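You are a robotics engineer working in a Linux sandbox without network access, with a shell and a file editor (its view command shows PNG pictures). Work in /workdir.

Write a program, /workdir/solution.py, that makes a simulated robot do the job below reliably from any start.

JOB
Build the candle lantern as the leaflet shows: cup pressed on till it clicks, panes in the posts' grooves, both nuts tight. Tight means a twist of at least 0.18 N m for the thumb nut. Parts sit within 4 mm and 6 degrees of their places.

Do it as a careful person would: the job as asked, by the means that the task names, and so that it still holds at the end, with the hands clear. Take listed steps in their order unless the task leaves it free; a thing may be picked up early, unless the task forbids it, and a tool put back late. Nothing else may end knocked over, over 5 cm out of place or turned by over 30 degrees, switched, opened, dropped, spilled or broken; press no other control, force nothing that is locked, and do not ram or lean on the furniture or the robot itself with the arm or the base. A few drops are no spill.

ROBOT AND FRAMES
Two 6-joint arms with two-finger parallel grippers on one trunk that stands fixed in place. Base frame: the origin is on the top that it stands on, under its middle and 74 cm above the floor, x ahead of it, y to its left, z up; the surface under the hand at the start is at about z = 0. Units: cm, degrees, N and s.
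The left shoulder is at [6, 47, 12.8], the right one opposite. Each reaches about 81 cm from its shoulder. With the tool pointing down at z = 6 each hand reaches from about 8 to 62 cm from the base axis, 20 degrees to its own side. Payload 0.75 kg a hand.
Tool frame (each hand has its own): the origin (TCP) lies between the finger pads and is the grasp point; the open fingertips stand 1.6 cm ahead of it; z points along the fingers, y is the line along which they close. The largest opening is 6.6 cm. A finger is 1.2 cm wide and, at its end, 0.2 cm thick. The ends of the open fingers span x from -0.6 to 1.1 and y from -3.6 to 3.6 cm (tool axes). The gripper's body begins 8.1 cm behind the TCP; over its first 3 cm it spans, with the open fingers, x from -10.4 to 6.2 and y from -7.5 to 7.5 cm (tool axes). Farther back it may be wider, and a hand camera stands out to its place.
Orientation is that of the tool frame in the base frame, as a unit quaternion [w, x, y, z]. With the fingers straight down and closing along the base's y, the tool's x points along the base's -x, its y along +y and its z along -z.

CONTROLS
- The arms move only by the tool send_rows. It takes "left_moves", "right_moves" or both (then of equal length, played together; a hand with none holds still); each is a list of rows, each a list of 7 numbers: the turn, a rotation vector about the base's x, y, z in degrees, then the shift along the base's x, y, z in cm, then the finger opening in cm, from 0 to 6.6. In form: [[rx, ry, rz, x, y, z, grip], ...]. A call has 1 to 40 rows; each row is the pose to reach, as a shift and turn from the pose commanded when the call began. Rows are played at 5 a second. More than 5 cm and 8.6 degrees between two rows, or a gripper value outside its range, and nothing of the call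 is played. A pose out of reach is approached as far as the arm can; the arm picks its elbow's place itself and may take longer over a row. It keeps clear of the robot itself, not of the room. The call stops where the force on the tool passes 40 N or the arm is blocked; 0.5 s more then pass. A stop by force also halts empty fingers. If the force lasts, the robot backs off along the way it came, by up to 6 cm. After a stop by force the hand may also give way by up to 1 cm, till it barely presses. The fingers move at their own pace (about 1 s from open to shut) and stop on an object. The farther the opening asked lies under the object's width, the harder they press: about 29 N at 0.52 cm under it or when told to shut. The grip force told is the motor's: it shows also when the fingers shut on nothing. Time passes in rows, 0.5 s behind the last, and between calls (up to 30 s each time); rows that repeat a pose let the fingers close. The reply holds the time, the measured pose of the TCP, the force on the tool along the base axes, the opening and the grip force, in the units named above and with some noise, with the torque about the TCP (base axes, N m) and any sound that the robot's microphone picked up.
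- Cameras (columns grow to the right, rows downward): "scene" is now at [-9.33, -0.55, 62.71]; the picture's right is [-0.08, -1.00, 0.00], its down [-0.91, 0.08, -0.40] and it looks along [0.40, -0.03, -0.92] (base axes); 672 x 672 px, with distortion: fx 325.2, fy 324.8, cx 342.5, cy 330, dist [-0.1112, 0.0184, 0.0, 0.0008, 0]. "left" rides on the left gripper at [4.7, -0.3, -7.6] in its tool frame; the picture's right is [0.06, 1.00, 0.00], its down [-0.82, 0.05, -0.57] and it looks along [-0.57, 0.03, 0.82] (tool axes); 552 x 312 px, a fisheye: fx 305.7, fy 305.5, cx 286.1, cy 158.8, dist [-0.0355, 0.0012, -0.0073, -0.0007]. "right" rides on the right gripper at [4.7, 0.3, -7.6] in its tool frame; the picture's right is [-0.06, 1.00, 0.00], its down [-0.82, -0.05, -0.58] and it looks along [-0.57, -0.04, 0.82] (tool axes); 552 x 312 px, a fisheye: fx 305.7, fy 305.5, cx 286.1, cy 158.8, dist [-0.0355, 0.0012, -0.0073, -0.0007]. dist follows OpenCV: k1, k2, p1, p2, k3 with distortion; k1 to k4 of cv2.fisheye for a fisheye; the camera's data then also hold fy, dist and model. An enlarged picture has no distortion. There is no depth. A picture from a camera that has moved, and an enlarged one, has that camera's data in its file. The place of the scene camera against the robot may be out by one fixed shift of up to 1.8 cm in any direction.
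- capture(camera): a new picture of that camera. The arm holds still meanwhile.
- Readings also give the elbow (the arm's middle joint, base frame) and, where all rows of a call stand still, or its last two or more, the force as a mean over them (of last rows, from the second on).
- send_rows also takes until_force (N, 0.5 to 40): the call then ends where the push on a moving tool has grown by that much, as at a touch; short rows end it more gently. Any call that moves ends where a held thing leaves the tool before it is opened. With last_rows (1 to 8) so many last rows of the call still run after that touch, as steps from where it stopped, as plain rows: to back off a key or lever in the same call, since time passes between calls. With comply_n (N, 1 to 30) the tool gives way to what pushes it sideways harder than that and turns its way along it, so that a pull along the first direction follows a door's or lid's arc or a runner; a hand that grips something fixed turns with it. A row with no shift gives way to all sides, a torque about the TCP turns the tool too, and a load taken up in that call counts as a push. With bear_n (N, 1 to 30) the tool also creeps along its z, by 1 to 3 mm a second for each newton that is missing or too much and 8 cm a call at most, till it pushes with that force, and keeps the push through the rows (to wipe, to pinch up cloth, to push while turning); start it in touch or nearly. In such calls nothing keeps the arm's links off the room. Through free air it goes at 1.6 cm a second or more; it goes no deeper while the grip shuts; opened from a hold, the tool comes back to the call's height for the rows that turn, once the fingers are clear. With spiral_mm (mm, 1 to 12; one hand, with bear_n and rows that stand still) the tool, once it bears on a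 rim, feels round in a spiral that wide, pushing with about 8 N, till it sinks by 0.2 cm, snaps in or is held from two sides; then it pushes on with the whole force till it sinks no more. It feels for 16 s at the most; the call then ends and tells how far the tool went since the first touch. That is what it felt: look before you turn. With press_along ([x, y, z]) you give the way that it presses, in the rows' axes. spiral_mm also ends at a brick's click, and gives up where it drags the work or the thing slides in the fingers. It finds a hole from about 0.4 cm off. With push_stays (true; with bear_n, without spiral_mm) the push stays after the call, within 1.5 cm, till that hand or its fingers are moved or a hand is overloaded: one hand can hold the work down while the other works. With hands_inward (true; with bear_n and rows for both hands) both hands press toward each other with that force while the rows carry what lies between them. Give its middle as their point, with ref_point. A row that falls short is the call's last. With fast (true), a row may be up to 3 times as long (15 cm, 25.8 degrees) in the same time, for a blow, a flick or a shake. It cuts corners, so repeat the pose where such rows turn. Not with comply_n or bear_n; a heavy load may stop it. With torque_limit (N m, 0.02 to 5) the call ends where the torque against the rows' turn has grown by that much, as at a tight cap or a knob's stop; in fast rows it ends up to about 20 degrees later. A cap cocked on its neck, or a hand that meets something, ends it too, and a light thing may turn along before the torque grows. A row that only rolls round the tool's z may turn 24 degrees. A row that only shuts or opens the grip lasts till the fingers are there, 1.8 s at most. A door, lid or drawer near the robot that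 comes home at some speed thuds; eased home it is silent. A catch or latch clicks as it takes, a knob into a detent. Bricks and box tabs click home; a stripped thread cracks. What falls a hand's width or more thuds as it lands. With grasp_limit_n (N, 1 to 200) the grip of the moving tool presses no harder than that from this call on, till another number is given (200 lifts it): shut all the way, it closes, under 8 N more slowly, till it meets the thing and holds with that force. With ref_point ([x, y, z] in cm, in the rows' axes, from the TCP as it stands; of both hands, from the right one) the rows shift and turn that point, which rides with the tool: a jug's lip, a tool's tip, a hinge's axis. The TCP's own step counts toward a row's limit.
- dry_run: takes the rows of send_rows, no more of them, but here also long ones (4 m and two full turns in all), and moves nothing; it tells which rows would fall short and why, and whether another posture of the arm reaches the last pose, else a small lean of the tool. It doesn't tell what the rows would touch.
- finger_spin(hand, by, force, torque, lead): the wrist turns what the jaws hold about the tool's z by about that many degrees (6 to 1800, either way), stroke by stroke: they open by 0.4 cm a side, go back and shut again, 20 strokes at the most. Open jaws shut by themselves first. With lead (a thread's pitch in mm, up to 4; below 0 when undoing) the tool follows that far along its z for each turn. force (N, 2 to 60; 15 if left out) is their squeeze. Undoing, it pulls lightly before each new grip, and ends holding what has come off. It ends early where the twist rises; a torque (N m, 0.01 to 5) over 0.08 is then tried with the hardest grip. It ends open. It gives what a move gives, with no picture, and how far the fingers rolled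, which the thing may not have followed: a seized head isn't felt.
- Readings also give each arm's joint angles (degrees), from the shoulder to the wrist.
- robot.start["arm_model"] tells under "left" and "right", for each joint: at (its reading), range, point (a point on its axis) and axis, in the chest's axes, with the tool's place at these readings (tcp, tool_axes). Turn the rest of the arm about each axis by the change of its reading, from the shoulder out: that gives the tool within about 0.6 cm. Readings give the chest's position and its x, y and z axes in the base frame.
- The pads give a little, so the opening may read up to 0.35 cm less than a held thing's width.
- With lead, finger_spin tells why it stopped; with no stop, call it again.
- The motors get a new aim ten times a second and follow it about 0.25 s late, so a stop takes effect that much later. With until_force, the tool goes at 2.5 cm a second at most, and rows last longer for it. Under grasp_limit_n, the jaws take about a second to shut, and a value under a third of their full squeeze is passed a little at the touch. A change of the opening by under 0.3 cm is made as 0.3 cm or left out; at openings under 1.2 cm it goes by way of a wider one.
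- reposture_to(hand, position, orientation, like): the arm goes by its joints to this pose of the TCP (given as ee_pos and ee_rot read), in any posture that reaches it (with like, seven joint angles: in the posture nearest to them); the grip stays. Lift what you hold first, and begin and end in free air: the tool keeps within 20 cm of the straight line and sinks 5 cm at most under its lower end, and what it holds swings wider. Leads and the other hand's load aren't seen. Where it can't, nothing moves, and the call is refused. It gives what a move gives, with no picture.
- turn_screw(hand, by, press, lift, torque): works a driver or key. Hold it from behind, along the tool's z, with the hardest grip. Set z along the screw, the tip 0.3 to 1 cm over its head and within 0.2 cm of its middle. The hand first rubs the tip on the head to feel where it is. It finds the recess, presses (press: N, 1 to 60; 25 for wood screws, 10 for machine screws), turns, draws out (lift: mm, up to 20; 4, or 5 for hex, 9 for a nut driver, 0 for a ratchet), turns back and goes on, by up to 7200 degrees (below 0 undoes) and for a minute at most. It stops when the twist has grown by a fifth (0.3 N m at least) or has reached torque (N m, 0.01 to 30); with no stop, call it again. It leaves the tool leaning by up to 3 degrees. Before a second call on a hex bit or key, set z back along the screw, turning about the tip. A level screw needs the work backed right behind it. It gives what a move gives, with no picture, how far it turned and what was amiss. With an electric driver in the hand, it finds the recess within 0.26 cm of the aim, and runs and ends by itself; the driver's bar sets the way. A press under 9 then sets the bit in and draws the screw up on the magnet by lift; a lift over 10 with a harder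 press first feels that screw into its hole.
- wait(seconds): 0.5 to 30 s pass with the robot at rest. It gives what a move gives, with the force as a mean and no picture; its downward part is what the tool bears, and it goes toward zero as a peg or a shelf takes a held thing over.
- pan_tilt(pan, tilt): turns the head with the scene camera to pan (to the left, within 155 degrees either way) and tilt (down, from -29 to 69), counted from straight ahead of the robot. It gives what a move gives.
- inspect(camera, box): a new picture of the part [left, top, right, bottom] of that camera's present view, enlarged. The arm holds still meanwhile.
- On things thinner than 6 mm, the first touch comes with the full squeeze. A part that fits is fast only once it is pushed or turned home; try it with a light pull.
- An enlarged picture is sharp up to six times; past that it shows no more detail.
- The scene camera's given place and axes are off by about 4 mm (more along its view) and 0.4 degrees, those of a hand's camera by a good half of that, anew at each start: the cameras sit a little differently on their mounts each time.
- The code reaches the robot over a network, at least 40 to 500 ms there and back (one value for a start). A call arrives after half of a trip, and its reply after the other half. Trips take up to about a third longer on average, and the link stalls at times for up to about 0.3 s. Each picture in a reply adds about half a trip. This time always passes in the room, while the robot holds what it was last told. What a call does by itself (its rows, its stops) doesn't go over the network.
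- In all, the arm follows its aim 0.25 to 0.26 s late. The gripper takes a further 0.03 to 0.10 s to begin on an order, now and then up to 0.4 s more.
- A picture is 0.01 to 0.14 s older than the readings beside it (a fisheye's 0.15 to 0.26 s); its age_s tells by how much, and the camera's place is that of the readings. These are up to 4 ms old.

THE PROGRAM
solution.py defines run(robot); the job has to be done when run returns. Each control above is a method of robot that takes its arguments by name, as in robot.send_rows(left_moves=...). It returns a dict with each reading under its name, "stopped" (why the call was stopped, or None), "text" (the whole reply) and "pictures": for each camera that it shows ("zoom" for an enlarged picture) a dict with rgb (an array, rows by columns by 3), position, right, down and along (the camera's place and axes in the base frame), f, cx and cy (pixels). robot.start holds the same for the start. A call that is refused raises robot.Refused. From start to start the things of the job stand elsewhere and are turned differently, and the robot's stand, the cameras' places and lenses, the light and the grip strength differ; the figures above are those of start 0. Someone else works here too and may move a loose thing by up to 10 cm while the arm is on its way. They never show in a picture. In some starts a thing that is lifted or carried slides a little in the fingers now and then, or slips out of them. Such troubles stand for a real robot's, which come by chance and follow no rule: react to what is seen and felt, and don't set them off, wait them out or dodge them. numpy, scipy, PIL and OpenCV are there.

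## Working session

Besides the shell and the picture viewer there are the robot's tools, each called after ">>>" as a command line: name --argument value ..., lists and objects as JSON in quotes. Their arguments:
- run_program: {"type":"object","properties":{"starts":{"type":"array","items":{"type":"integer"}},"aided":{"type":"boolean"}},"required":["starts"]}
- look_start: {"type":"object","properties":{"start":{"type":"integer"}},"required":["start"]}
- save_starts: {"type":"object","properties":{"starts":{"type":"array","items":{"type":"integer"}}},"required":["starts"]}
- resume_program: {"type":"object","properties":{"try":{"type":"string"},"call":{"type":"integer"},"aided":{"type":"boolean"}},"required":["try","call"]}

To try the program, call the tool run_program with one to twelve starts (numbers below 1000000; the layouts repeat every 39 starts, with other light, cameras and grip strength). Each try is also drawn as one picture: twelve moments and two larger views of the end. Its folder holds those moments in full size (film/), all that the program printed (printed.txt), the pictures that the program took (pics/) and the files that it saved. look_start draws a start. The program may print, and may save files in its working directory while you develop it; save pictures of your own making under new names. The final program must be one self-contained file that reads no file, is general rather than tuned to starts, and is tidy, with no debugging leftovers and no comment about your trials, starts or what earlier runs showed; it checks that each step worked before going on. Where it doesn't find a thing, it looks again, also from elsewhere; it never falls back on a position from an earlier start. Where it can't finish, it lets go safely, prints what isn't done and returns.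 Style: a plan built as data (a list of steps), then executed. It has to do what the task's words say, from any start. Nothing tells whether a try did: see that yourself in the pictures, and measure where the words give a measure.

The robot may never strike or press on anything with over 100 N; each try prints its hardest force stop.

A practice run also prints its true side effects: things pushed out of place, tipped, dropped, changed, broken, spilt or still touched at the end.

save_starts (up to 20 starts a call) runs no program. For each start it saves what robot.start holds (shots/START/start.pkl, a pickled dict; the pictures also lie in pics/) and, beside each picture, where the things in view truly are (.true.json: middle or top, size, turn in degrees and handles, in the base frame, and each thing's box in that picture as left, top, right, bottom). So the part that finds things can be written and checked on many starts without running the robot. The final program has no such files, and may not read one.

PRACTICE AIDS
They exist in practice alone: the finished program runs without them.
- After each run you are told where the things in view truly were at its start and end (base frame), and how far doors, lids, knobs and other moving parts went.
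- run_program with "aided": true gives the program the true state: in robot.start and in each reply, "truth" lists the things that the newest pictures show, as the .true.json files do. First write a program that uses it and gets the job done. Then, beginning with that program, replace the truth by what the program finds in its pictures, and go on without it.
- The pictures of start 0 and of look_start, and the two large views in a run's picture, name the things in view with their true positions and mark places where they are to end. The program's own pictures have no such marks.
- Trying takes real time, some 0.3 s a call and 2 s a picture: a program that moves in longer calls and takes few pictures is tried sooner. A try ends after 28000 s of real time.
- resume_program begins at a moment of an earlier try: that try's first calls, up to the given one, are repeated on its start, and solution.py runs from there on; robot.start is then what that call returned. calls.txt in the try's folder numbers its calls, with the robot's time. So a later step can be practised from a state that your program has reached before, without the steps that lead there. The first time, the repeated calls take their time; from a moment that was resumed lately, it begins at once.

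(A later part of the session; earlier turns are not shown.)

View /workdir/pics/m.png

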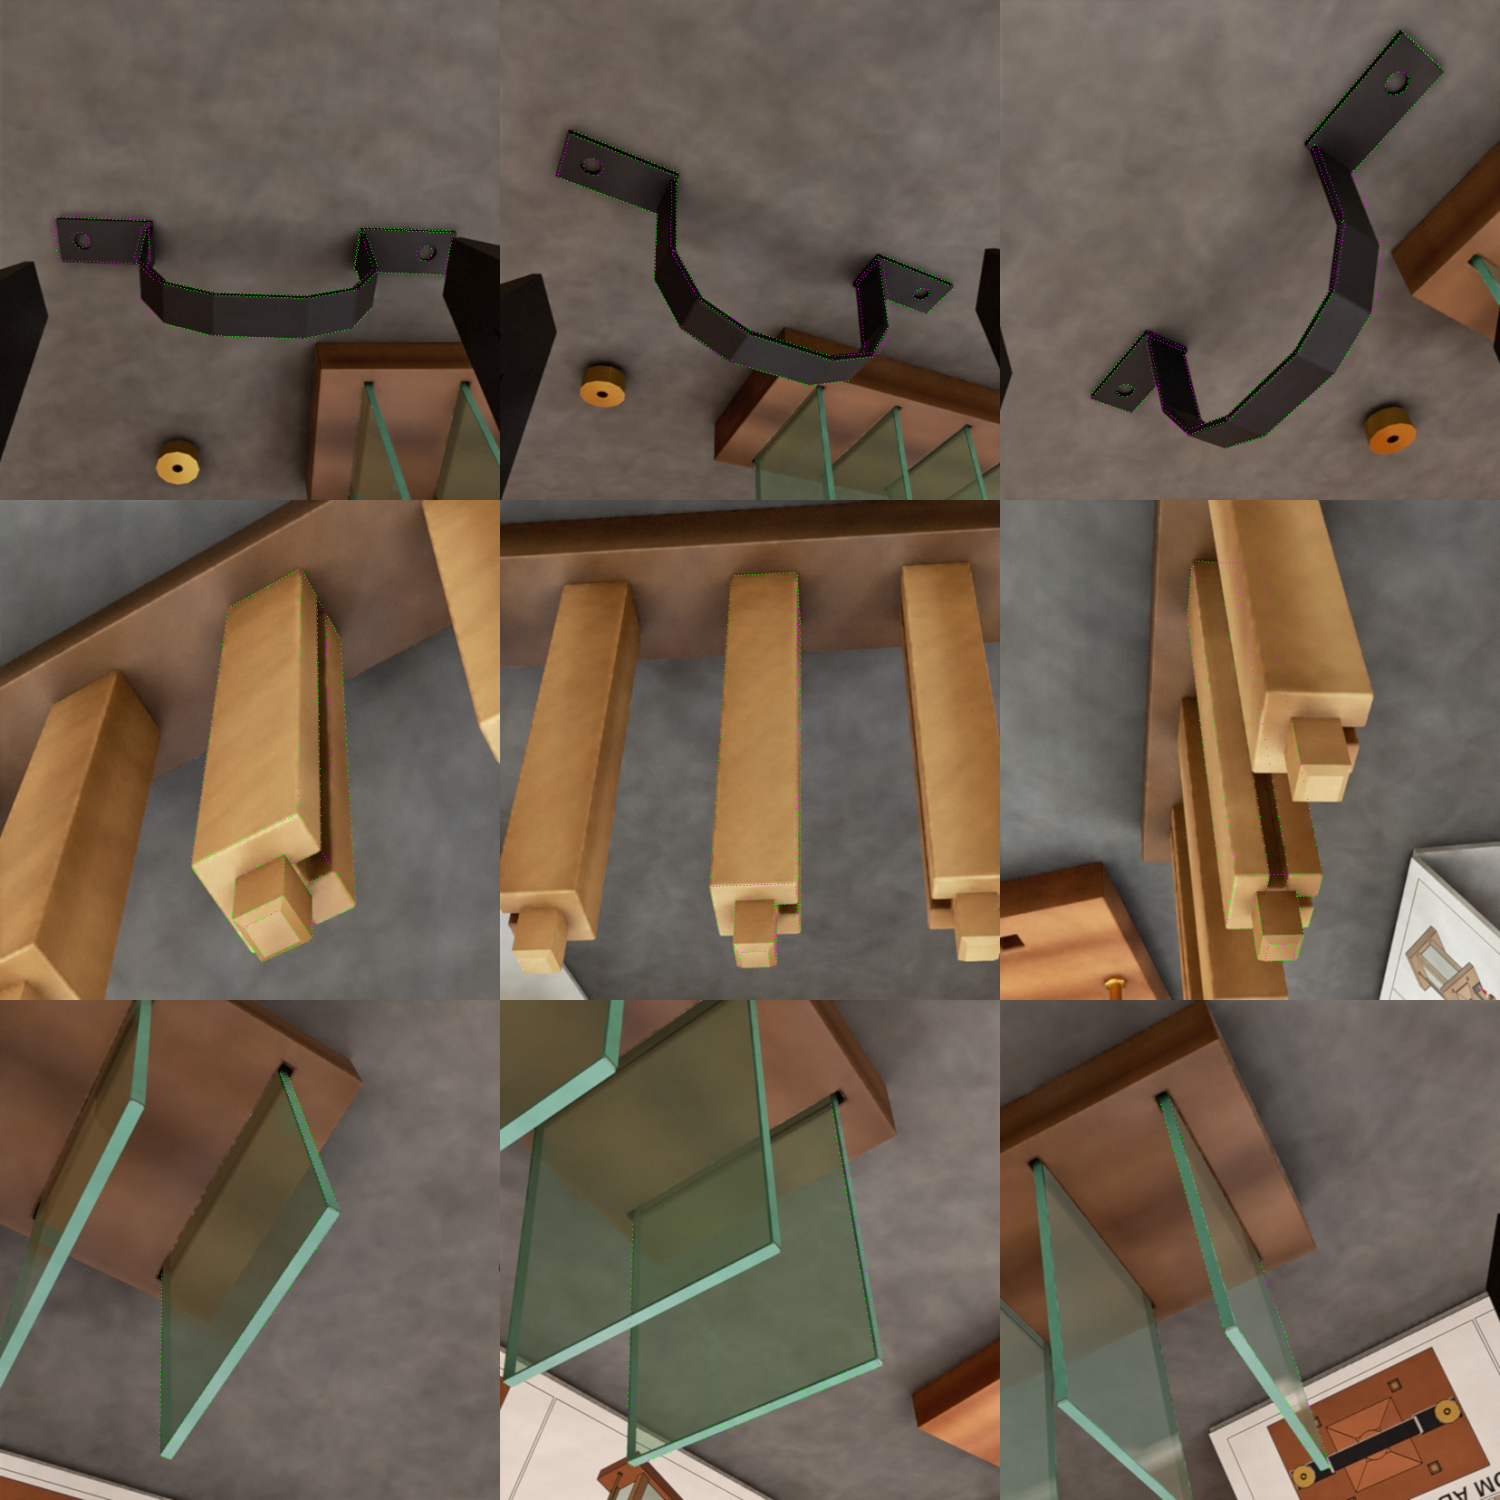

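```bash
cd /workdir && ls -la && wc -l src/*.py && cat src/a_geom.py src/b_shape.py
```

```text
total 512
drwxr-xr-x  8 agent agent   4096 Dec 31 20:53 .
drwxr-xr-x 22 root  root    4096 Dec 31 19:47 ..
drwxr-xr-x  2 agent agent   4096 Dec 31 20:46 __pycache__
-rw-r--r--  1 agent agent 371743 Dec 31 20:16 cal5.pkl
-rw-r--r--  1 agent agent  17807 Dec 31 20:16 cal5left.pkl
-rw-r--r--  1 agent agent  12106 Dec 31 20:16 cal5right.pkl
-rw-r--r--  1 agent agent   1473 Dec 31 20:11 dev.py
-rw-r--r--  1 agent agent   2032 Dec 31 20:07 explib.py
-rw-r--r--  1 agent agent   3308 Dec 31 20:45 harness.py
-rw-r--r--  1 agent agent   1383 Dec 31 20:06 kin0.py
-rw-r--r--  1 agent agent    757 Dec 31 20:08 mont.py
-rw-r--r--  1 agent agent    499 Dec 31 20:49 ov.py
-rw-r--r--  1 agent agent   2051 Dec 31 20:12 parfit.py
drwxr-xr-x  2 agent agent   4096 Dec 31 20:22 pics
-rw-r--r--  1 agent agent    582 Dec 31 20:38 plot.py
drwxr-xr-x 13 agent agent   4096 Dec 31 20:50 runs
drwxr-xr-x 41 agent agent   4096 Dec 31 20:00 shots
-rw-r--r--  1 agent agent   1518 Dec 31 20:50 solution.py
drwxr-xr-x  2 agent agent   4096 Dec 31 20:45 src
drwxr-xr-x  3 agent agent   4096 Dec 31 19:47 start0
-rw-r--r--  1 agent agent    601 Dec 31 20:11 t1.py
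-rw-r--r--  1 agent agent   2591 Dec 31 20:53 t10.py
-rw-r--r--  1 agent agent   1718 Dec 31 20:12 t2.py
-rw-r--r--  1 agent agent    973 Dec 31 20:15 t3.py
-rw-r--r--  1 agent agent   1277 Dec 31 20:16 t4.py
-rw-r--r--  1 agent agent   1948 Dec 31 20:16 t5.py
-rw-r--r--  1 agent agent   3608 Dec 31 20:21 t6.py
-rw-r--r--  1 agent agent   1718 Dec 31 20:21 t7.py
-rw-r--r--  1 agent agent   1239 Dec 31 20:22 t8.py
-rw-r--r--  1 agent agent    163 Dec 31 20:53 t9.py
-rw-r--r--  1 agent agent    552 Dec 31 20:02 tab.py
   79 src/a_geom.py
  140 src/b_shape.py
  177 src/c_parts.py
  295 src/d_view.py
  135 src/e_kin.py
  130 src/f_arm.py
   88 src/g_plan.py
   61 src/h_sight.py
  234 src/j_job.py
 1339 total
from functools import cache, cached_property
from itertools import product

import cv2
import numpy as np
from scipy.sparse.csgraph import dijkstra
from scipy.spatial.transform import Rotation

X, Y, Z = np.eye(3)


# ---------------------------------------------------------------- geometry (cm, degrees)

def rot(vector):
    """Rotation matrix of a rotation vector in degrees."""
    return cv2.Rodrigues(np.radians(np.asarray(vector, float)))[0]


def turn_of(matrix):
    """Rotation vector, in degrees, of a rotation matrix or a pose."""
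    return Rotation.from_matrix(matrix[:3, :3]).as_rotvec(degrees=True)


def pose(place=(0, 0, 0), axes=np.eye(3)):
    result = np.eye(4)
    result[:3, :3], result[:3, 3] = axes, place
    return result


def flat(x, y, yaw=0.0, z=0.0):
    """Pose of an upright thing."""
    return pose((x, y, z), rot(yaw * Z))


def inv(frame):
    return pose(-frame[:3, :3].T @ frame[:3, 3], frame[:3, :3].T)


def apply(frame, points):
    return np.asarray(points, float) @ frame[:3, :3].T + frame[:3, 3]


def shifted(frame, shift):
    return pose(frame[:3, 3] + shift, frame[:3, :3])


def yaw_of(frame):
    return np.degrees(np.arctan2(frame[1, 0], frame[0, 0]))


def lean_of(frame):
    return np.degrees(np.arccos(np.clip(frame[2, 2], -1, 1)))


def wrap(angle, period=360.0):
    return (angle + period / 2) % period - period / 2


def length(vector):
    return np.linalg.norm(vector, axis=-1)


def unit(vector):
    return vector / np.maximum(length(vector), 1e-9)[..., None]


def offset(goal, frame):
    """Shift and turn, in the world's axes, that take frame to goal."""
    return np.r_[goal[:3, 3] - frame[:3, 3], turn_of(goal[:3, :3] @ frame[:3, :3].T)]


def moved(frame, step):
    """Inverse of offset."""
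    return pose(frame[:3, 3] + step[:3], rot(step[3:]) @ frame[:3, :3])


def hand_down(heading, tilt=0.0):
    """Tool axes: fingers down, camera looking along heading, fingertips swung that way by tilt."""
    return rot(heading * Z) @ rot(-tilt * Y) @ np.diag([-1.0, 1.0, -1.0])


# ---------------------------------------------------------------- shapes

def oblong(half_x, half_y, z, x=0.0, y=0.0):
    return np.array([[x + a * half_x, y + b * half_y, z] for a, b in ((-1, -1), (1, -1), (1, 1), (-1, 1))])


def ring(radius, z, x=0.0, y=0.0, sides=20):
    angles = np.arange(sides) * 2 * np.pi / sides
    return np.c_[x + radius * np.cos(angles), y + radius * np.sin(angles), np.full(sides, z)]


class Shape:
    """A thing's outline: edges that pictures show, and convex solids that hide what is behind them."""

    def __init__(self):
        self.edges = np.zeros((0, 14))  # two ends, the two faces' normals, outline only, weight
        self.solids = []                # planes (normal, distance) of each solid
        self.corners = []
        self.clear = False              # glass hides nothing

    def line(self, start, end, normal, other=None, outline=False, weight=1.0):
        other = normal if other is None else other
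        self.edges = np.vstack([self.edges, np.r_[start, end, normal, other, outline, weight]])
        return self

    def loop(self, points, normal=Z, weight=1.0):
        for start, end in zip(points, np.roll(points, -1, 0)):
            self.line(start, end, normal, weight=weight)
        return self

    def block(self, low, high, weights=(1.0, 1.0, 1.0), solid=True):
        """A solid between two polygons; weights are for its lower rim, its sides and its upper rim."""
        count = len(low)
        middle = np.r_[low, high].mean(0)
        after = np.roll(np.arange(count), -1)
        normals = unit(np.vstack([np.cross(low[after] - low, high - low),
                                  np.cross(low[1] - low[0], low[2] - low[1]),
                                  np.cross(high[1] - high[0], high[2] - high[1])]))
        anchors = np.vstack([low, low[:1], high[:1]])
        normals *= np.sign(np.sum(normals * (anchors - middle), 1))[:, None]
        for i, j in enumerate(after):
            if weights[0]:
                self.line(low[i], low[j], normals[i], normals[-2], weight=weights[0])
            if weights[1]:
                self.line(low[j], high[j], normals[i], normals[j], count > 8, weights[1])
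            if weights[2]:
                self.line(high[i], high[j], normals[i], normals[-1], weight=weights[2])
        if solid:
            self.solids.append(np.c_[normals, np.sum(normals * anchors, 1)])
            self.corners.append(np.r_[low, high])
        return self

    def box(self, half_x, half_y, bottom, top, x=0.0, y=0.0, **options):
        return self.block(oblong(half_x, half_y, bottom, x, y), oblong(half_x, half_y, top, x, y), **options)

    def round(self, radius, bottom, top, x=0.0, y=0.0, sides=20, **options):
        return self.block(ring(radius, bottom, x, y, sides), ring(radius, top, x, y, sides), **options)

    def hides(self, points, eye, margin=-0.03):
        """Which of the points a solid hides from the eye (all in the shape's own frame)."""
        hidden = np.zeros(len(points), bool)
        for planes in () if self.clear else self.solids:
            at_point = points @ planes[:, :3].T - planes[:, 3] - margin
            at_eye = planes[:, :3] @ eye - planes[:, 3] - margin
            slope = at_eye - at_point
            crossing = -at_point / np.where(np.abs(slope) < 1e-9, 1e-9, slope)
            enters = np.where(slope < 0, crossing, 0).max(1).clip(0)
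            leaves = np.where(slope >= 0, crossing, 1).min(1).clip(None, 1)
            hidden |= enters < leaves
        return hidden

    @cached_property
    def cloud(self):
        """Points along the edges of its solids."""
        points = []
        for corners in self.corners:
            low, high = np.split(corners, 2)
            for start, end in zip(np.r_[low, high, low], np.r_[np.roll(low, 1, 0), np.roll(high, 1, 0), high]):
                points.append(np.linspace(start, end, int(length(end - start) / 0.9) + 1, endpoint=False))
        return np.vstack(points)

    @cached_property
    def bounds(self):
        """The middle and the half sides of the box around it."""
        low, high = self.cloud.min(0), self.cloud.max(0)
        return (low + high) / 2, (high - low) / 2

    @cached_property
    def planes(self):
        return np.vstack(self.solids), np.cumsum([0] + [len(solid) for solid in self.solids[:-1]])

    def distance(self, points):
        """How near the nearest of the points (in its own frame) comes, up to FAR."""
        middle, half = self.bounds
        points = points[np.all(np.abs(points - middle) < half + FAR, 1)]
        if not len(points):
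            return FAR
        planes, starts = self.planes
        return min(FAR, np.maximum.reduceat(points @ planes[:, :3].T - planes[:, 3], starts, 1).min())


FAR = 3.0


def gap(shape, frame, other, other_frame):
    """The distance between two shapes, up to FAR; below zero where they overlap."""
    between = inv(other_frame) @ frame
    (middle, half), (other_middle, other_half) = shape.bounds, other.bounds
    if np.any(np.abs(apply(between, middle) - other_middle) > other_half + np.abs(between[:3, :3]) @ half + FAR):
        return FAR
    return min(other.distance(apply(between, shape.cloud)), shape.distance(apply(inv(between), other.cloud)))


class Body:
    """Something with a pose: free in the room, or riding on a parent (a hand, the lantern's base)."""

    def __init__(self, name, shape=None, local=np.eye(4), parent=None):
        self.name, self.shape, self.local, self.parent = name, shape, local.copy(), parent

    @property
    def pose(self):
        return self.local if self.parent is None else self.parent.pose @ self.local

    @pose.setter
    def pose(self, value):
        self.local = value.copy() if self.parent is None else inv(self.parent.pose) @ value

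    @property
    def place(self):
        return self.pose[:3, 3]

    def attach(self, parent):
        now = self.pose
        self.parent = parent
        self.pose = now

    def rides_on(self, other):
        return self is other or (self.parent is not None and self.parent.rides_on(other))
```

```bash
cd /workdir && cat src/c_parts.py src/d_view.py
```

```text
# ---------------------------------------------------------------- the kit's parts (origin: middle of the foot)

BOARD = 2.2       # thickness of the base
SOCKET = 4.8      # the posts' sockets, from the base's middle
ROD = 8.5         # the rods, from the base's middle
ROD_TOP = 19.0
POST = 13.0       # a post between its shoulders
TENON = 1.5
PANE = 12.9
FRAME = 1.6
CORNERS = ((1, 1), (-1, 1), (-1, -1), (1, -1))


def base_shape():
    shape = Shape().box(10, 6.8, 0, BOARD, weights=(0.3, 0.5, 1))
    for a, b in CORNERS:
        shape.loop(oblong(0.54, 0.54, BOARD, a * SOCKET, b * SOCKET), weight=1.5)
    for x in (-ROD, ROD):
        shape.round(0.29, BOARD + 0.3, ROD_TOP - 0.05, x, sides=12, weights=(0, 0.6, 1))
        shape.round(0.59, BOARD, BOARD + 0.3, x, sides=6, weights=(0.3, 0, 1))
    return shape.round(0.38, BOARD, BOARD + 0.7, sides=12)


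def frame_shape():
    shape = Shape().box(10, 6.8, 0, FRAME, weights=(0.3, 0.5, 1), solid=False)
    for side in (-1, 1):
        shape.box(3.5, 6.8, 0, FRAME, x=6.5 * side, weights=(0, 0, 0))
        shape.box(3.2, 1.9, 0, FRAME, y=4.9 * side, weights=(0, 0, 0))
        shape.loop(ring(0.4, FRAME, side * ROD, sides=12), weight=1.5)
    for a, b in CORNERS:
        shape.loop(oblong(0.59, 0.59, FRAME, a * SOCKET, b * SOCKET), weight=1.5)
    return shape.loop(oblong(3.0, 3.0, FRAME))


def post_shape(grooves=True):
    """A post; its grooves are in the faces that look along +x and +y."""
    shape = Shape().box(1.09, 1.09, 0, POST)
    for shoulder, way in ((POST, 1), (0, -1)):
        neck = shoulder + way * (TENON - 0.15)
        shape.box(0.5, 0.5, shoulder, neck, weights=(0.5, 1, 1))
        shape.block(oblong(0.5, 0.5, neck), oblong(0.35, 0.35, shoulder + way * TENON), weights=(0, 0, 0.7))
    if grooves:
        for out, across in ((X, Y), (Y, X)):
            for side in (-0.25, 0.25):
                lip = 1.09 * out + side * across
                shape.line(lip, lip + POST * Z, out, weight=0.7)
                shape.line(lip + POST * Z, 0.5 * out + side * across + POST * Z, Z)
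    return shape


def pane_shape():
    shape = Shape().box(4.15, 0.15, 0, PANE)
    shape.clear = True
    return shape


def cup_shape():
    shape = Shape().round(2.8, 0, 0.25, sides=32, weights=(0.4, 0, 1))
    shape.round(0.9, 0.25, 1.25, weights=(0, 0.5, 0)).round(1.41, 1.25, 3.4, weights=(0.4, 1, 1))
    return shape.loop(ring(1.13, 3.4))


def candle_shape():
    shape = Shape().round(1.06, 0.2, 5.95)
    return shape.block(ring(1.06, 5.95), ring(0.76, 6.25), weights=(0, 0, 0.4))


def hood_shape():
    shape = Shape().box(2.85, 2.85, 0, 0.8, weights=(0, 0, 0)).box(3.9, 3.9, 0.8, 1.1, weights=(0.5, 0, 1))
    shape.block(oblong(3.9, 3.9, 1.1), oblong(1.4, 1.4, 3.22), weights=(0, 1, 1))
    shape.round(1.29, 3.22, 5.0, weights=(0.3, 0.7, 0))
    return shape.block(ring(1.62, 5.0), ring(0.1, 5.6), weights=(1, 0, 0))


def strap_shape():
    shape = Shape()
    for side in (-1, 1):
        shape.box(2.24, 1.1, 0, 0.26, side * 7.46, weights=(0.5, 0, 1))
        shape.loop(ring(0.41, 0.26, side * ROD, sides=12))
    half = np.array([(5.39, 0.26), (5.2, 4.6), (4.1, 6.48), (1.66, 7.58)])
    arch = np.r_[half, half[::-1] * [-1, 1]]
    for start, end in zip(arch, arch[1:]):
        out = unit(end - start)[::-1] * [0.125, -0.125]
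        side = np.array([start - out, start + out, end + out, end - out])
        shape.block(np.insert(side, 1, -0.9, 1), np.insert(side, 1, 0.9, 1), weights=(0.7, 0, 0.7))
    return shape


def nut_shape():
    shape = Shape().round(0.8, 0, 0.5, sides=12, weights=(0, 0, 0)).round(1.27, 0.5, 1.6, weights=(0.7, 1, 1))
    return shape.loop(ring(0.33, 1.6, sides=12), weight=2)


def rack_shape(half_x, half_y, height):
    return Shape().box(half_x, half_y, 0, height, weights=(0.3, 0.5, 1))


def finger_outline():
    """The edges of the open fingers that their own camera sees."""
    shape = Shape()
    for side in (-1, 1):
        near, far = np.array([0.86, 3.3 * side, 1.58]), np.array([-0.15, 3.3 * side, 1.58])
        shape.line(near, far, -Z, weight=2).line(far, far + [-0.67, 0, -4], -Z)
        shape.line(near + 0.05 * side * Y, near + [0.425, 1.45 * side, -2.5], -Z)
    return shape


@cache
def hand_shape(opening):
    """The gripper's solids in its tool frame."""
    shape, none = Shape(), (0, 0, 0)
    for side in (-1, 1):
        inner = side * opening / 2
        shape.block(oblong(0.58, 0.13, 1.62, 0.35, inner + side * 0.1),
                    oblong(1.9, 1.2, -4.6, 0.55, inner + side * 1.17), weights=none)
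        shape.box(2.2, 1.1, -8.1, -4.6, 0.3, inner + side * 1.6, weights=none)
    shape.box(2.6, 7.5, -10.8, -8.1, weights=none).box(3.0, 2.6, -21, -10.8, weights=none)
    return shape.box(3.9, 2.4, -13.5, -8.1, -6.5, weights=none)


def limb_shape(half, span):
    return Shape().box(half, half, -half, span + half, weights=(0, 0, 0))


def pedestal_shape():
    shape = Shape().round(11.0, 0, 1.2, sides=8, weights=(0, 0, 0)).round(7.5, 0, 14, sides=8, weights=(0, 0, 0))
    return shape.box(7, 6, 0, 7, x=-13, weights=(0, 0, 0))


def mast_shape(head):
    shape = Shape().round(5.7, 0, 2.5, sides=12, weights=(0, 0, 0))
    return shape.block(oblong(3, 3, 0), oblong(3, 3, head[2] - 8, head[0] - 3, head[1]), weights=(0, 0, 0))


WIDE = 6.6  # the hand's largest opening
PAD = 0.25  # the middle of the finger pads, along the tool's x


class Kind:
    """A kind of part: its shape, the turn that leaves it looking the same, and how it is gripped."""

    def __init__(self, name, shape, period, width=0.0, points=(), every=15, depth=0.0):
        self.name, self.shape, self.period, self.width, self.depth = name, shape, period, width, depth
        self.holds = list(product(np.array(points, float), range(0, 360, every)))
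        self.round = period == 15
        self.opening = min(width + 2.0, WIDE)
        self.height = shape.cloud[:, 2].max()
        self.point = np.array([PAD, 0, depth])  # where the hand holds it, in the tool's frame

    def grips(self, tilt):
        """Poses of the tool in the part's frame."""
        return [pose(point, hand_down(heading, tilt)) @ pose(-self.point) for point, heading in self.holds]

    def clear_of(self, tool, spare=1.0):
        """The tool drawn back from a grip until the fingertips are off the part."""
        return tool @ pose(-(self.height - self.holds[0][0][2] - self.depth + 1.6 + spare) * Z)


BASE = Kind("base", base_shape(), 180)
CUP = Kind("cup", cup_shape(), 15, 2.82, [(0, 0, 2.4)], depth=0.5)
CANDLE = Kind("candle", candle_shape(), 15, 2.12, [(0, 0, 4.7)], depth=0.3)
CORNER_POST = Kind("post", post_shape(), 360, 2.18, [(0, 0, 11.3)], 90)
GLASS = Kind("pane", pane_shape(), 180, 0.3, [(0, 0, 10.4)], 180)
TOP_FRAME = Kind("frame", frame_shape(), 180, 3.8, [(0, 4.9, 0.9), (0, -4.9, 0.9)], 180, 0.95)
HOOD = Kind("hood", hood_shape(), 90, 3.24, [(0, 0, 4.6)], depth=0.4)
STRAP = Kind("strap", strap_shape(), 180, 1.8, [(0, 0, 7.5)], 180, 0.3)
NUT = Kind("nut", nut_shape(), 15, 2.54, [(0, 0, 1.1)], depth=0.95)
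POST_RACK = Kind("post rack", rack_shape(2.17, 11.0, 2.0), 180)
PANE_RACK = Kind("pane rack", rack_shape(5.2, 10.0, 2.73), 180)


class Part(Body):
    def __init__(self, kind, frame):
        super().__init__(kind.name, kind.shape, frame)
        self.kind = kind


# ---------------------------------------------------------------- pictures

def camera_pose(picture):
    axes = np.array([picture["right"], picture["down"], picture["along"]], float).T
    return pose(picture["position"], Rotation.from_matrix(axes).as_matrix())


class Lens:
    def __init__(self, picture):
        self.focal = np.array([picture["f"], picture.get("fy", picture["f"])])
        self.centre = np.array([picture["cx"], picture["cy"]])
        self.size = np.array(picture["rgb"].shape[1::-1])
        self.model = picture.get("model")
        self.dist = np.asarray(picture.get("dist", np.zeros(5)), float)

    def project(self, points):
        """Pixels of points given in the camera's frame."""
        plane = points[..., :2] / np.maximum(points[..., 2:], 1e-3)
        k = self.dist
        if self.model == "fisheye":
            radius = np.maximum(length(plane), 1e-9)[..., None]
            a = np.minimum(np.arctan(radius), 1.3)
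            plane = plane / radius * a * (1 + k[0] * a**2 + k[1] * a**4 + k[2] * a**6 + k[3] * a**8)
        elif self.model:
            plane = plane.clip(-3, 3)
            x, y = plane[..., 0], plane[..., 1]
            r2 = x * x + y * y
            gain = 1 + k[0] * r2 + k[1] * r2**2 + k[4] * r2**3
            plane = np.stack([x * gain + 2 * k[2] * x * y + k[3] * (r2 + 2 * x * x),
                              y * gain + 2 * k[3] * x * y + k[2] * (r2 + 2 * y * y)], -1)
        return plane * self.focal + self.centre - PIXEL_CENTRE

    def rays(self, pixels):
        """Directions, in the camera's frame, of pixels."""
        pixels = np.asarray(pixels, float).reshape(-1, 1, 2) + PIXEL_CENTRE
        matrix = np.array([[self.focal[0], 0, self.centre[0]], [0, self.focal[1], self.centre[1]], [0, 0, 1]])
        undo = cv2.fisheye.undistortPoints if self.model == "fisheye" else cv2.undistortPoints
        plane = undo(pixels, matrix, self.dist).reshape(-1, 2)
        return unit(np.c_[plane, np.ones(len(plane))])


PIXEL_CENTRE = 0.5


class View:
    """A picture, and the camera (a Body) that took it."""

    def __init__(self, picture, camera):
        self.rgb, self.lens, self.camera = picture["rgb"], Lens(picture), camera
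        light = cv2.GaussianBlur(np.sqrt(self.rgb.astype(np.float32) + 12) * 16, (0, 0), 0.8)
        self.slopes = [cv2.Sobel(light, cv2.CV_32F, *order, ksize=3) / 8 for order in ((1, 0), (0, 1))]
        self._maps = {}

    def project(self, points):
        return self.lens.project(apply(inv(self.camera.pose), points))

    def inside(self, pixels, margin=3):
        return np.all((pixels > margin) & (pixels < self.lens.size - 1 - margin), -1)

    def on_level(self, pixels, z):
        """Where the pixels' rays meet the level z."""
        eye = self.camera.pose
        rays = self.lens.rays(pixels) @ eye[:3, :3].T
        return eye[:3, 3] + rays * ((z - eye[2, 3]) / np.minimum(rays[:, 2], -1e-3))[:, None]

    def colours(self, points):
        pixels = np.rint(self.project(points)).astype(int).clip(0, self.lens.size - 1)
        return self.rgb[pixels[..., 1], pixels[..., 0]].astype(float)

    def hidden(self, points, bodies):
        hidden = np.zeros(len(points), bool)
        for body in bodies:
            back = inv(body.pose)
            hidden |= body.shape.hides(apply(back, points), apply(back, self.camera.place))
        return hidden

    def samples(self, body, screens, spacing=5.0):
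        """Points along the body's visible edges: place and direction (its own frame) and weight."""
        edges, frame = body.shape.edges, body.pose
        eye = apply(inv(frame), self.camera.place)
        facing = [np.sum(unit(eye - edges[:, :3]) * edges[:, k:k + 3], 1) for k in (6, 9)]
        edges = edges[np.where(edges[:, 12] > 0, facing[0] * facing[1] < 0, np.maximum(*facing) > 0.03)]
        span = length(self.project(apply(frame, edges[:, :3])) - self.project(apply(frame, edges[:, 3:6])))
        counts = np.clip(np.rint(span / spacing), 1, 40).astype(int)
        index = np.repeat(np.arange(len(edges)), counts)
        share = (np.arange(len(index)) - np.repeat(np.cumsum(counts) - counts, counts) + 1.0) / (counts[index] + 1)
        along = (edges[:, 3:6] - edges[:, :3])[index]
        points = edges[index, :3] + along * share[:, None]
        weights = edges[index, 13] * np.minimum(span / counts / spacing, 1.0)[index]
        world = apply(frame, points)
        keep = self.inside(self.project(world)) & (apply(inv(self.camera.pose), world)[:, 2] > 2)
        keep[keep] = ~self.hidden(world[keep], {body, *screens})
        return points[keep], unit(along[keep]), weights[keep]

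    def normals(self, points, directions):
        """Pixels of edge points, and the direction across the edge there."""
        pixels = self.project(points)
        along = unit(self.project(points + 0.02 * directions) - pixels)
        return pixels, np.stack([-along[..., 1], along[..., 0]], -1)

    def profiles(self, pixels, normals, reach):
        """Strength of edges that run the right way, sampled across each edge point."""
        steps = np.arange(-reach, reach + 1, dtype=np.float32)
        along = np.c_[normals[:, 1], -normals[:, 0]]
        total = [0, 0]
        for side in (-1.5, 0, 1.5):
            grid = ((pixels + side * along)[:, None] + steps[None, :, None] * normals[:, None]).astype(np.float32)
            total = [t + cv2.remap(s, grid, None, cv2.INTER_LINEAR) / 3 for t, s in zip(total, self.slopes)]
        across, lengthwise = [length(total[0] * n[:, None, :1] + total[1] * n[:, None, 1:]) for n in (normals, along)]
        return np.sqrt(np.maximum(across**2 - lengthwise**2, 0))

    def edge_maps(self, blur):
        """For eight directions, how near each pixel is to an edge of that direction (0 to 1)."""
        if blur not in self._maps:
            maps = []
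            for angle in np.arange(8) * np.pi / 8:
                c, s = float(np.cos(angle)), float(np.sin(angle))
                across = (c * self.slopes[0] + s * self.slopes[1])**2
                lengthwise = (c * self.slopes[1] - s * self.slopes[0])**2
                strength = np.sqrt(np.maximum(across.sum(2) - 3 * lengthwise.sum(2), 0))
                strength = strength**2 / (strength**2 + EDGE_LEVEL**2)
                wide = cv2.dilate(strength, np.ones((2 * (blur // 2) + 1,) * 2, np.uint8))
                maps.append(np.pad(cv2.GaussianBlur(wide, (0, 0), 0.3 + blur / 2), 1))
            self._maps[blur] = np.array(maps)
        return self._maps[blur]

    def edge_scores(self, pixels, normals, blur):
        bins = np.rint(np.arctan2(normals[..., 1], normals[..., 0]) * 8 / np.pi).astype(int) % 8
        cells = (np.rint(pixels) + 1).clip(0, self.lens.size + 1).astype(int)
        return self.edge_maps(blur)[bins, cells[..., 1], cells[..., 0]]


EDGE_LEVEL = 4.0


# ---------------------------------------------------------------- fitting shapes to pictures

class Loose:
    """A body whose pose a fit may change, with how far (cm, degrees) about its pivot it is likely to be out."""

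    def __init__(self, body, shift=0.0, turn=0.0, pivot=(0, 0, 0), axes=np.eye(3), doubt=None):
        self.body, self.pivot = body, pose(pivot)
        spread = np.r_[np.ones(3) * shift, np.ones(3) * turn].clip(1e-4)
        self.root = np.kron(np.eye(2), axes) * spread if doubt is None else np.linalg.cholesky(doubt)
        self.first = body.local.copy()

    def frame(self):
        return self.body.pose @ self.pivot

    def step(self, amount):
        self.body.pose = moved(self.frame(), self.root @ amount) @ inv(self.pivot)

    def strain(self):
        """How far it has gone, in units of the likely error."""
        first = self.first if self.body.parent is None else self.body.parent.pose @ self.first
        return np.linalg.solve(self.root, offset(self.frame(), first @ self.pivot))

    def undo(self):
        self.body.local = self.first.copy()


class Trace:
    """The edge points of one body in one view."""

    def __init__(self, view, body, screens, spacing=5.0):
        self.view, self.body = view, body
        self.points, self.directions, self.weights = view.samples(body, screens, spacing)

    def locate(self):
        frame = self.body.pose
        self.world = apply(frame, self.points)
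        self.pixels, self.normals = self.view.normals(self.world, self.directions @ frame[:3, :3].T)

    def flow(self, loose):
        """Pixel motion of each point for each unit of each loose body's error."""
        eye = inv(self.view.camera.pose)
        local = apply(eye, self.world)
        jacobian = np.stack([self.view.lens.project(local + 0.01 * axis) - self.pixels for axis in eye[:3, :3].T], -1)
        blocks = []
        for item in loose:
            sign = int(self.body.rides_on(item.body)) - int(self.view.camera.rides_on(item.body))
            lever = np.radians(np.cross((self.world - item.frame()[:3, 3])[:, None], jacobian))
            blocks.append(sign * 100 * np.concatenate([jacobian, lever], 2) @ item.root)
        return np.concatenate(blocks, 2)

    def match(self, reach, width):
        """For each point: the distance to the likeliest edge across it, and how clear that edge is."""
        strength = self.view.profiles(self.pixels, self.normals, reach + 1)
        left, mid, right = strength[:, :-2], strength[:, 1:-1], strength[:, 2:]
        places = np.arange(-reach, reach + 1) + (0.5 * (left - right) / np.minimum(left - 2 * mid + right, -1e-6)).clip(-1, 1)
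        clear = ((mid >= left) & (mid > right)) * mid**2 / (mid**2 + EDGE_LEVEL**2)
        best = np.argmax(clear * mid**0.3 * np.exp(-0.5 * (places / width)**2), 1)
        rows = np.arange(len(best))
        return places[rows, best], clear[rows, best]


class Fit:
    """Moves loose bodies until their shapes' edges lie on the pictures' edges."""

    def __init__(self, views, bodies, loose, screens=()):
        self.views, self.bodies, self.loose = views, bodies, loose
        self.screens = [*bodies, *screens]
        self.support, self.seen, self.doubt = {}, {}, None

    def traces(self, spacing=5.0):
        traces = [Trace(view, body, self.screens, spacing) for view in self.views for body in self.bodies]
        return [trace for trace in traces if len(trace.points) > 2]

    def state(self):
        return [item.body.local.copy() for item in self.loose]

    def restore(self, state):
        for item, local in zip(self.loose, state):
            item.body.local = local.copy()

    def step(self, amount):
        for k, item in enumerate(self.loose):
            item.step(amount[6 * k:6 * k + 6])

    def refine(self, widths=(4, 3, 2, 1.5, 1, 1), traces=None):
        traces = self.traces() if traces is None else traces
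        size = 6 * len(self.loose)
        for width in widths:
            normal, pull = np.eye(size), -np.concatenate([item.strain() for item in self.loose])
            self.support = dict.fromkeys(self.bodies, 0.0)
            self.seen = dict.fromkeys(self.bodies, 1e-6)
            for trace in traces:
                trace.locate()
                miss, clear = trace.match(int(2 * width + 1), width)
                rows = np.einsum("ni,nij->nj", trace.normals, trace.flow(self.loose))
                weight = trace.weights * clear / (1 + (miss / (0.8 * width))**2)**2 / (1.2 * width)**2
                normal += rows.T @ (rows * weight[:, None])
                pull += rows.T @ (miss * weight)
                self.support[trace.body] += np.sum(trace.weights * clear * np.exp(-0.5 * miss**2))
                self.seen[trace.body] += trace.weights.sum()
            self.doubt = np.linalg.inv(normal)
            self.step(self.doubt @ pull)
        return self

    def quality(self, body=None):
        """The share of a body's expected edges (or of all) that the pictures bear out."""
        bodies = self.bodies if body is None else [body]
        return sum(self.support[b] for b in bodies) / sum(self.seen[b] for b in bodies)

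    def search(self, tries=3000, keep=5):
        """Try many poses within the likely error, refine the best few, and stay with the best."""
        traces = self.traces(7.0)
        if not traces:
            return self.refine(traces=traces)
        for trace in traces:
            trace.locate()
        start, size = self.state(), 6 * len(self.loose)
        flows = [trace.flow(self.loose) for trace in traces]
        picks = [np.linspace(0, len(t.points) - 1, min(len(t.points), 120)).astype(int) for t in traces]
        total = sum(trace.weights.sum() for trace in traces)

        def score(amounts, blur):
            result = -0.003 * np.sum(amounts**2, 1)
            for trace, flow, pick in zip(traces, flows, picks):
                pixels = trace.pixels[pick] + (amounts @ flow[pick].reshape(-1, size).T).reshape(len(amounts), -1, 2)
                hits = trace.view.edge_scores(pixels, trace.normals[pick], blur) @ trace.weights[pick]
                result = result + hits * len(trace.points) / len(pick) / total
            return result

        stacked = np.concatenate([flow.reshape(-1, size) for flow in flows])
        power, ways = np.linalg.eigh(2 * stacked.T @ stacked / len(stacked))
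        sway = np.sqrt(power.clip(1e-9))
        random = np.random.default_rng(0)
        amounts = np.vstack([np.zeros(size), 1.2 * random.standard_normal((tries, size))])
        blur = int(np.clip(sway.max() / 5, 2, 8))
        scores = score(amounts, blur)
        seeds = []
        for index in np.argsort(-scores):
            if all(length((amounts[index] - seed) @ ways * sway) > 1.5 * blur for seed in seeds):
                seeds.append(amounts[index])
                if len(seeds) == 3 * keep:
                    break
        seeds = np.array(seeds)
        for stride, blur in ((blur, blur), (blur / 2, blur), (2.5, 2), (1.5, 2), (1.0, 2)):
            jumps = random.standard_normal((len(seeds), 60, size)) * np.minimum(0.5, 0.6 * stride / sway) @ ways.T
            jumps[:, 0] = 0
            trials = seeds[:, None] + jumps
            scores = score(trials.reshape(-1, size), blur).reshape(len(seeds), -1)
            seeds = trials[np.arange(len(seeds)), scores.argmax(1)]
        results = []
        for seed in seeds[np.argsort(-scores.max(1))[:keep]]:
            self.restore(start)
            self.step(seed)
            self.refine((3, 2, 1.5, 1), traces)
            strain = np.concatenate([item.strain() for item in self.loose])
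            results.append((self.quality() - 0.003 * strain @ strain, self.state()))
        self.restore(max(results, key=lambda result: result[0])[1])
        return self.refine((2, 1.5, 1, 1))
```

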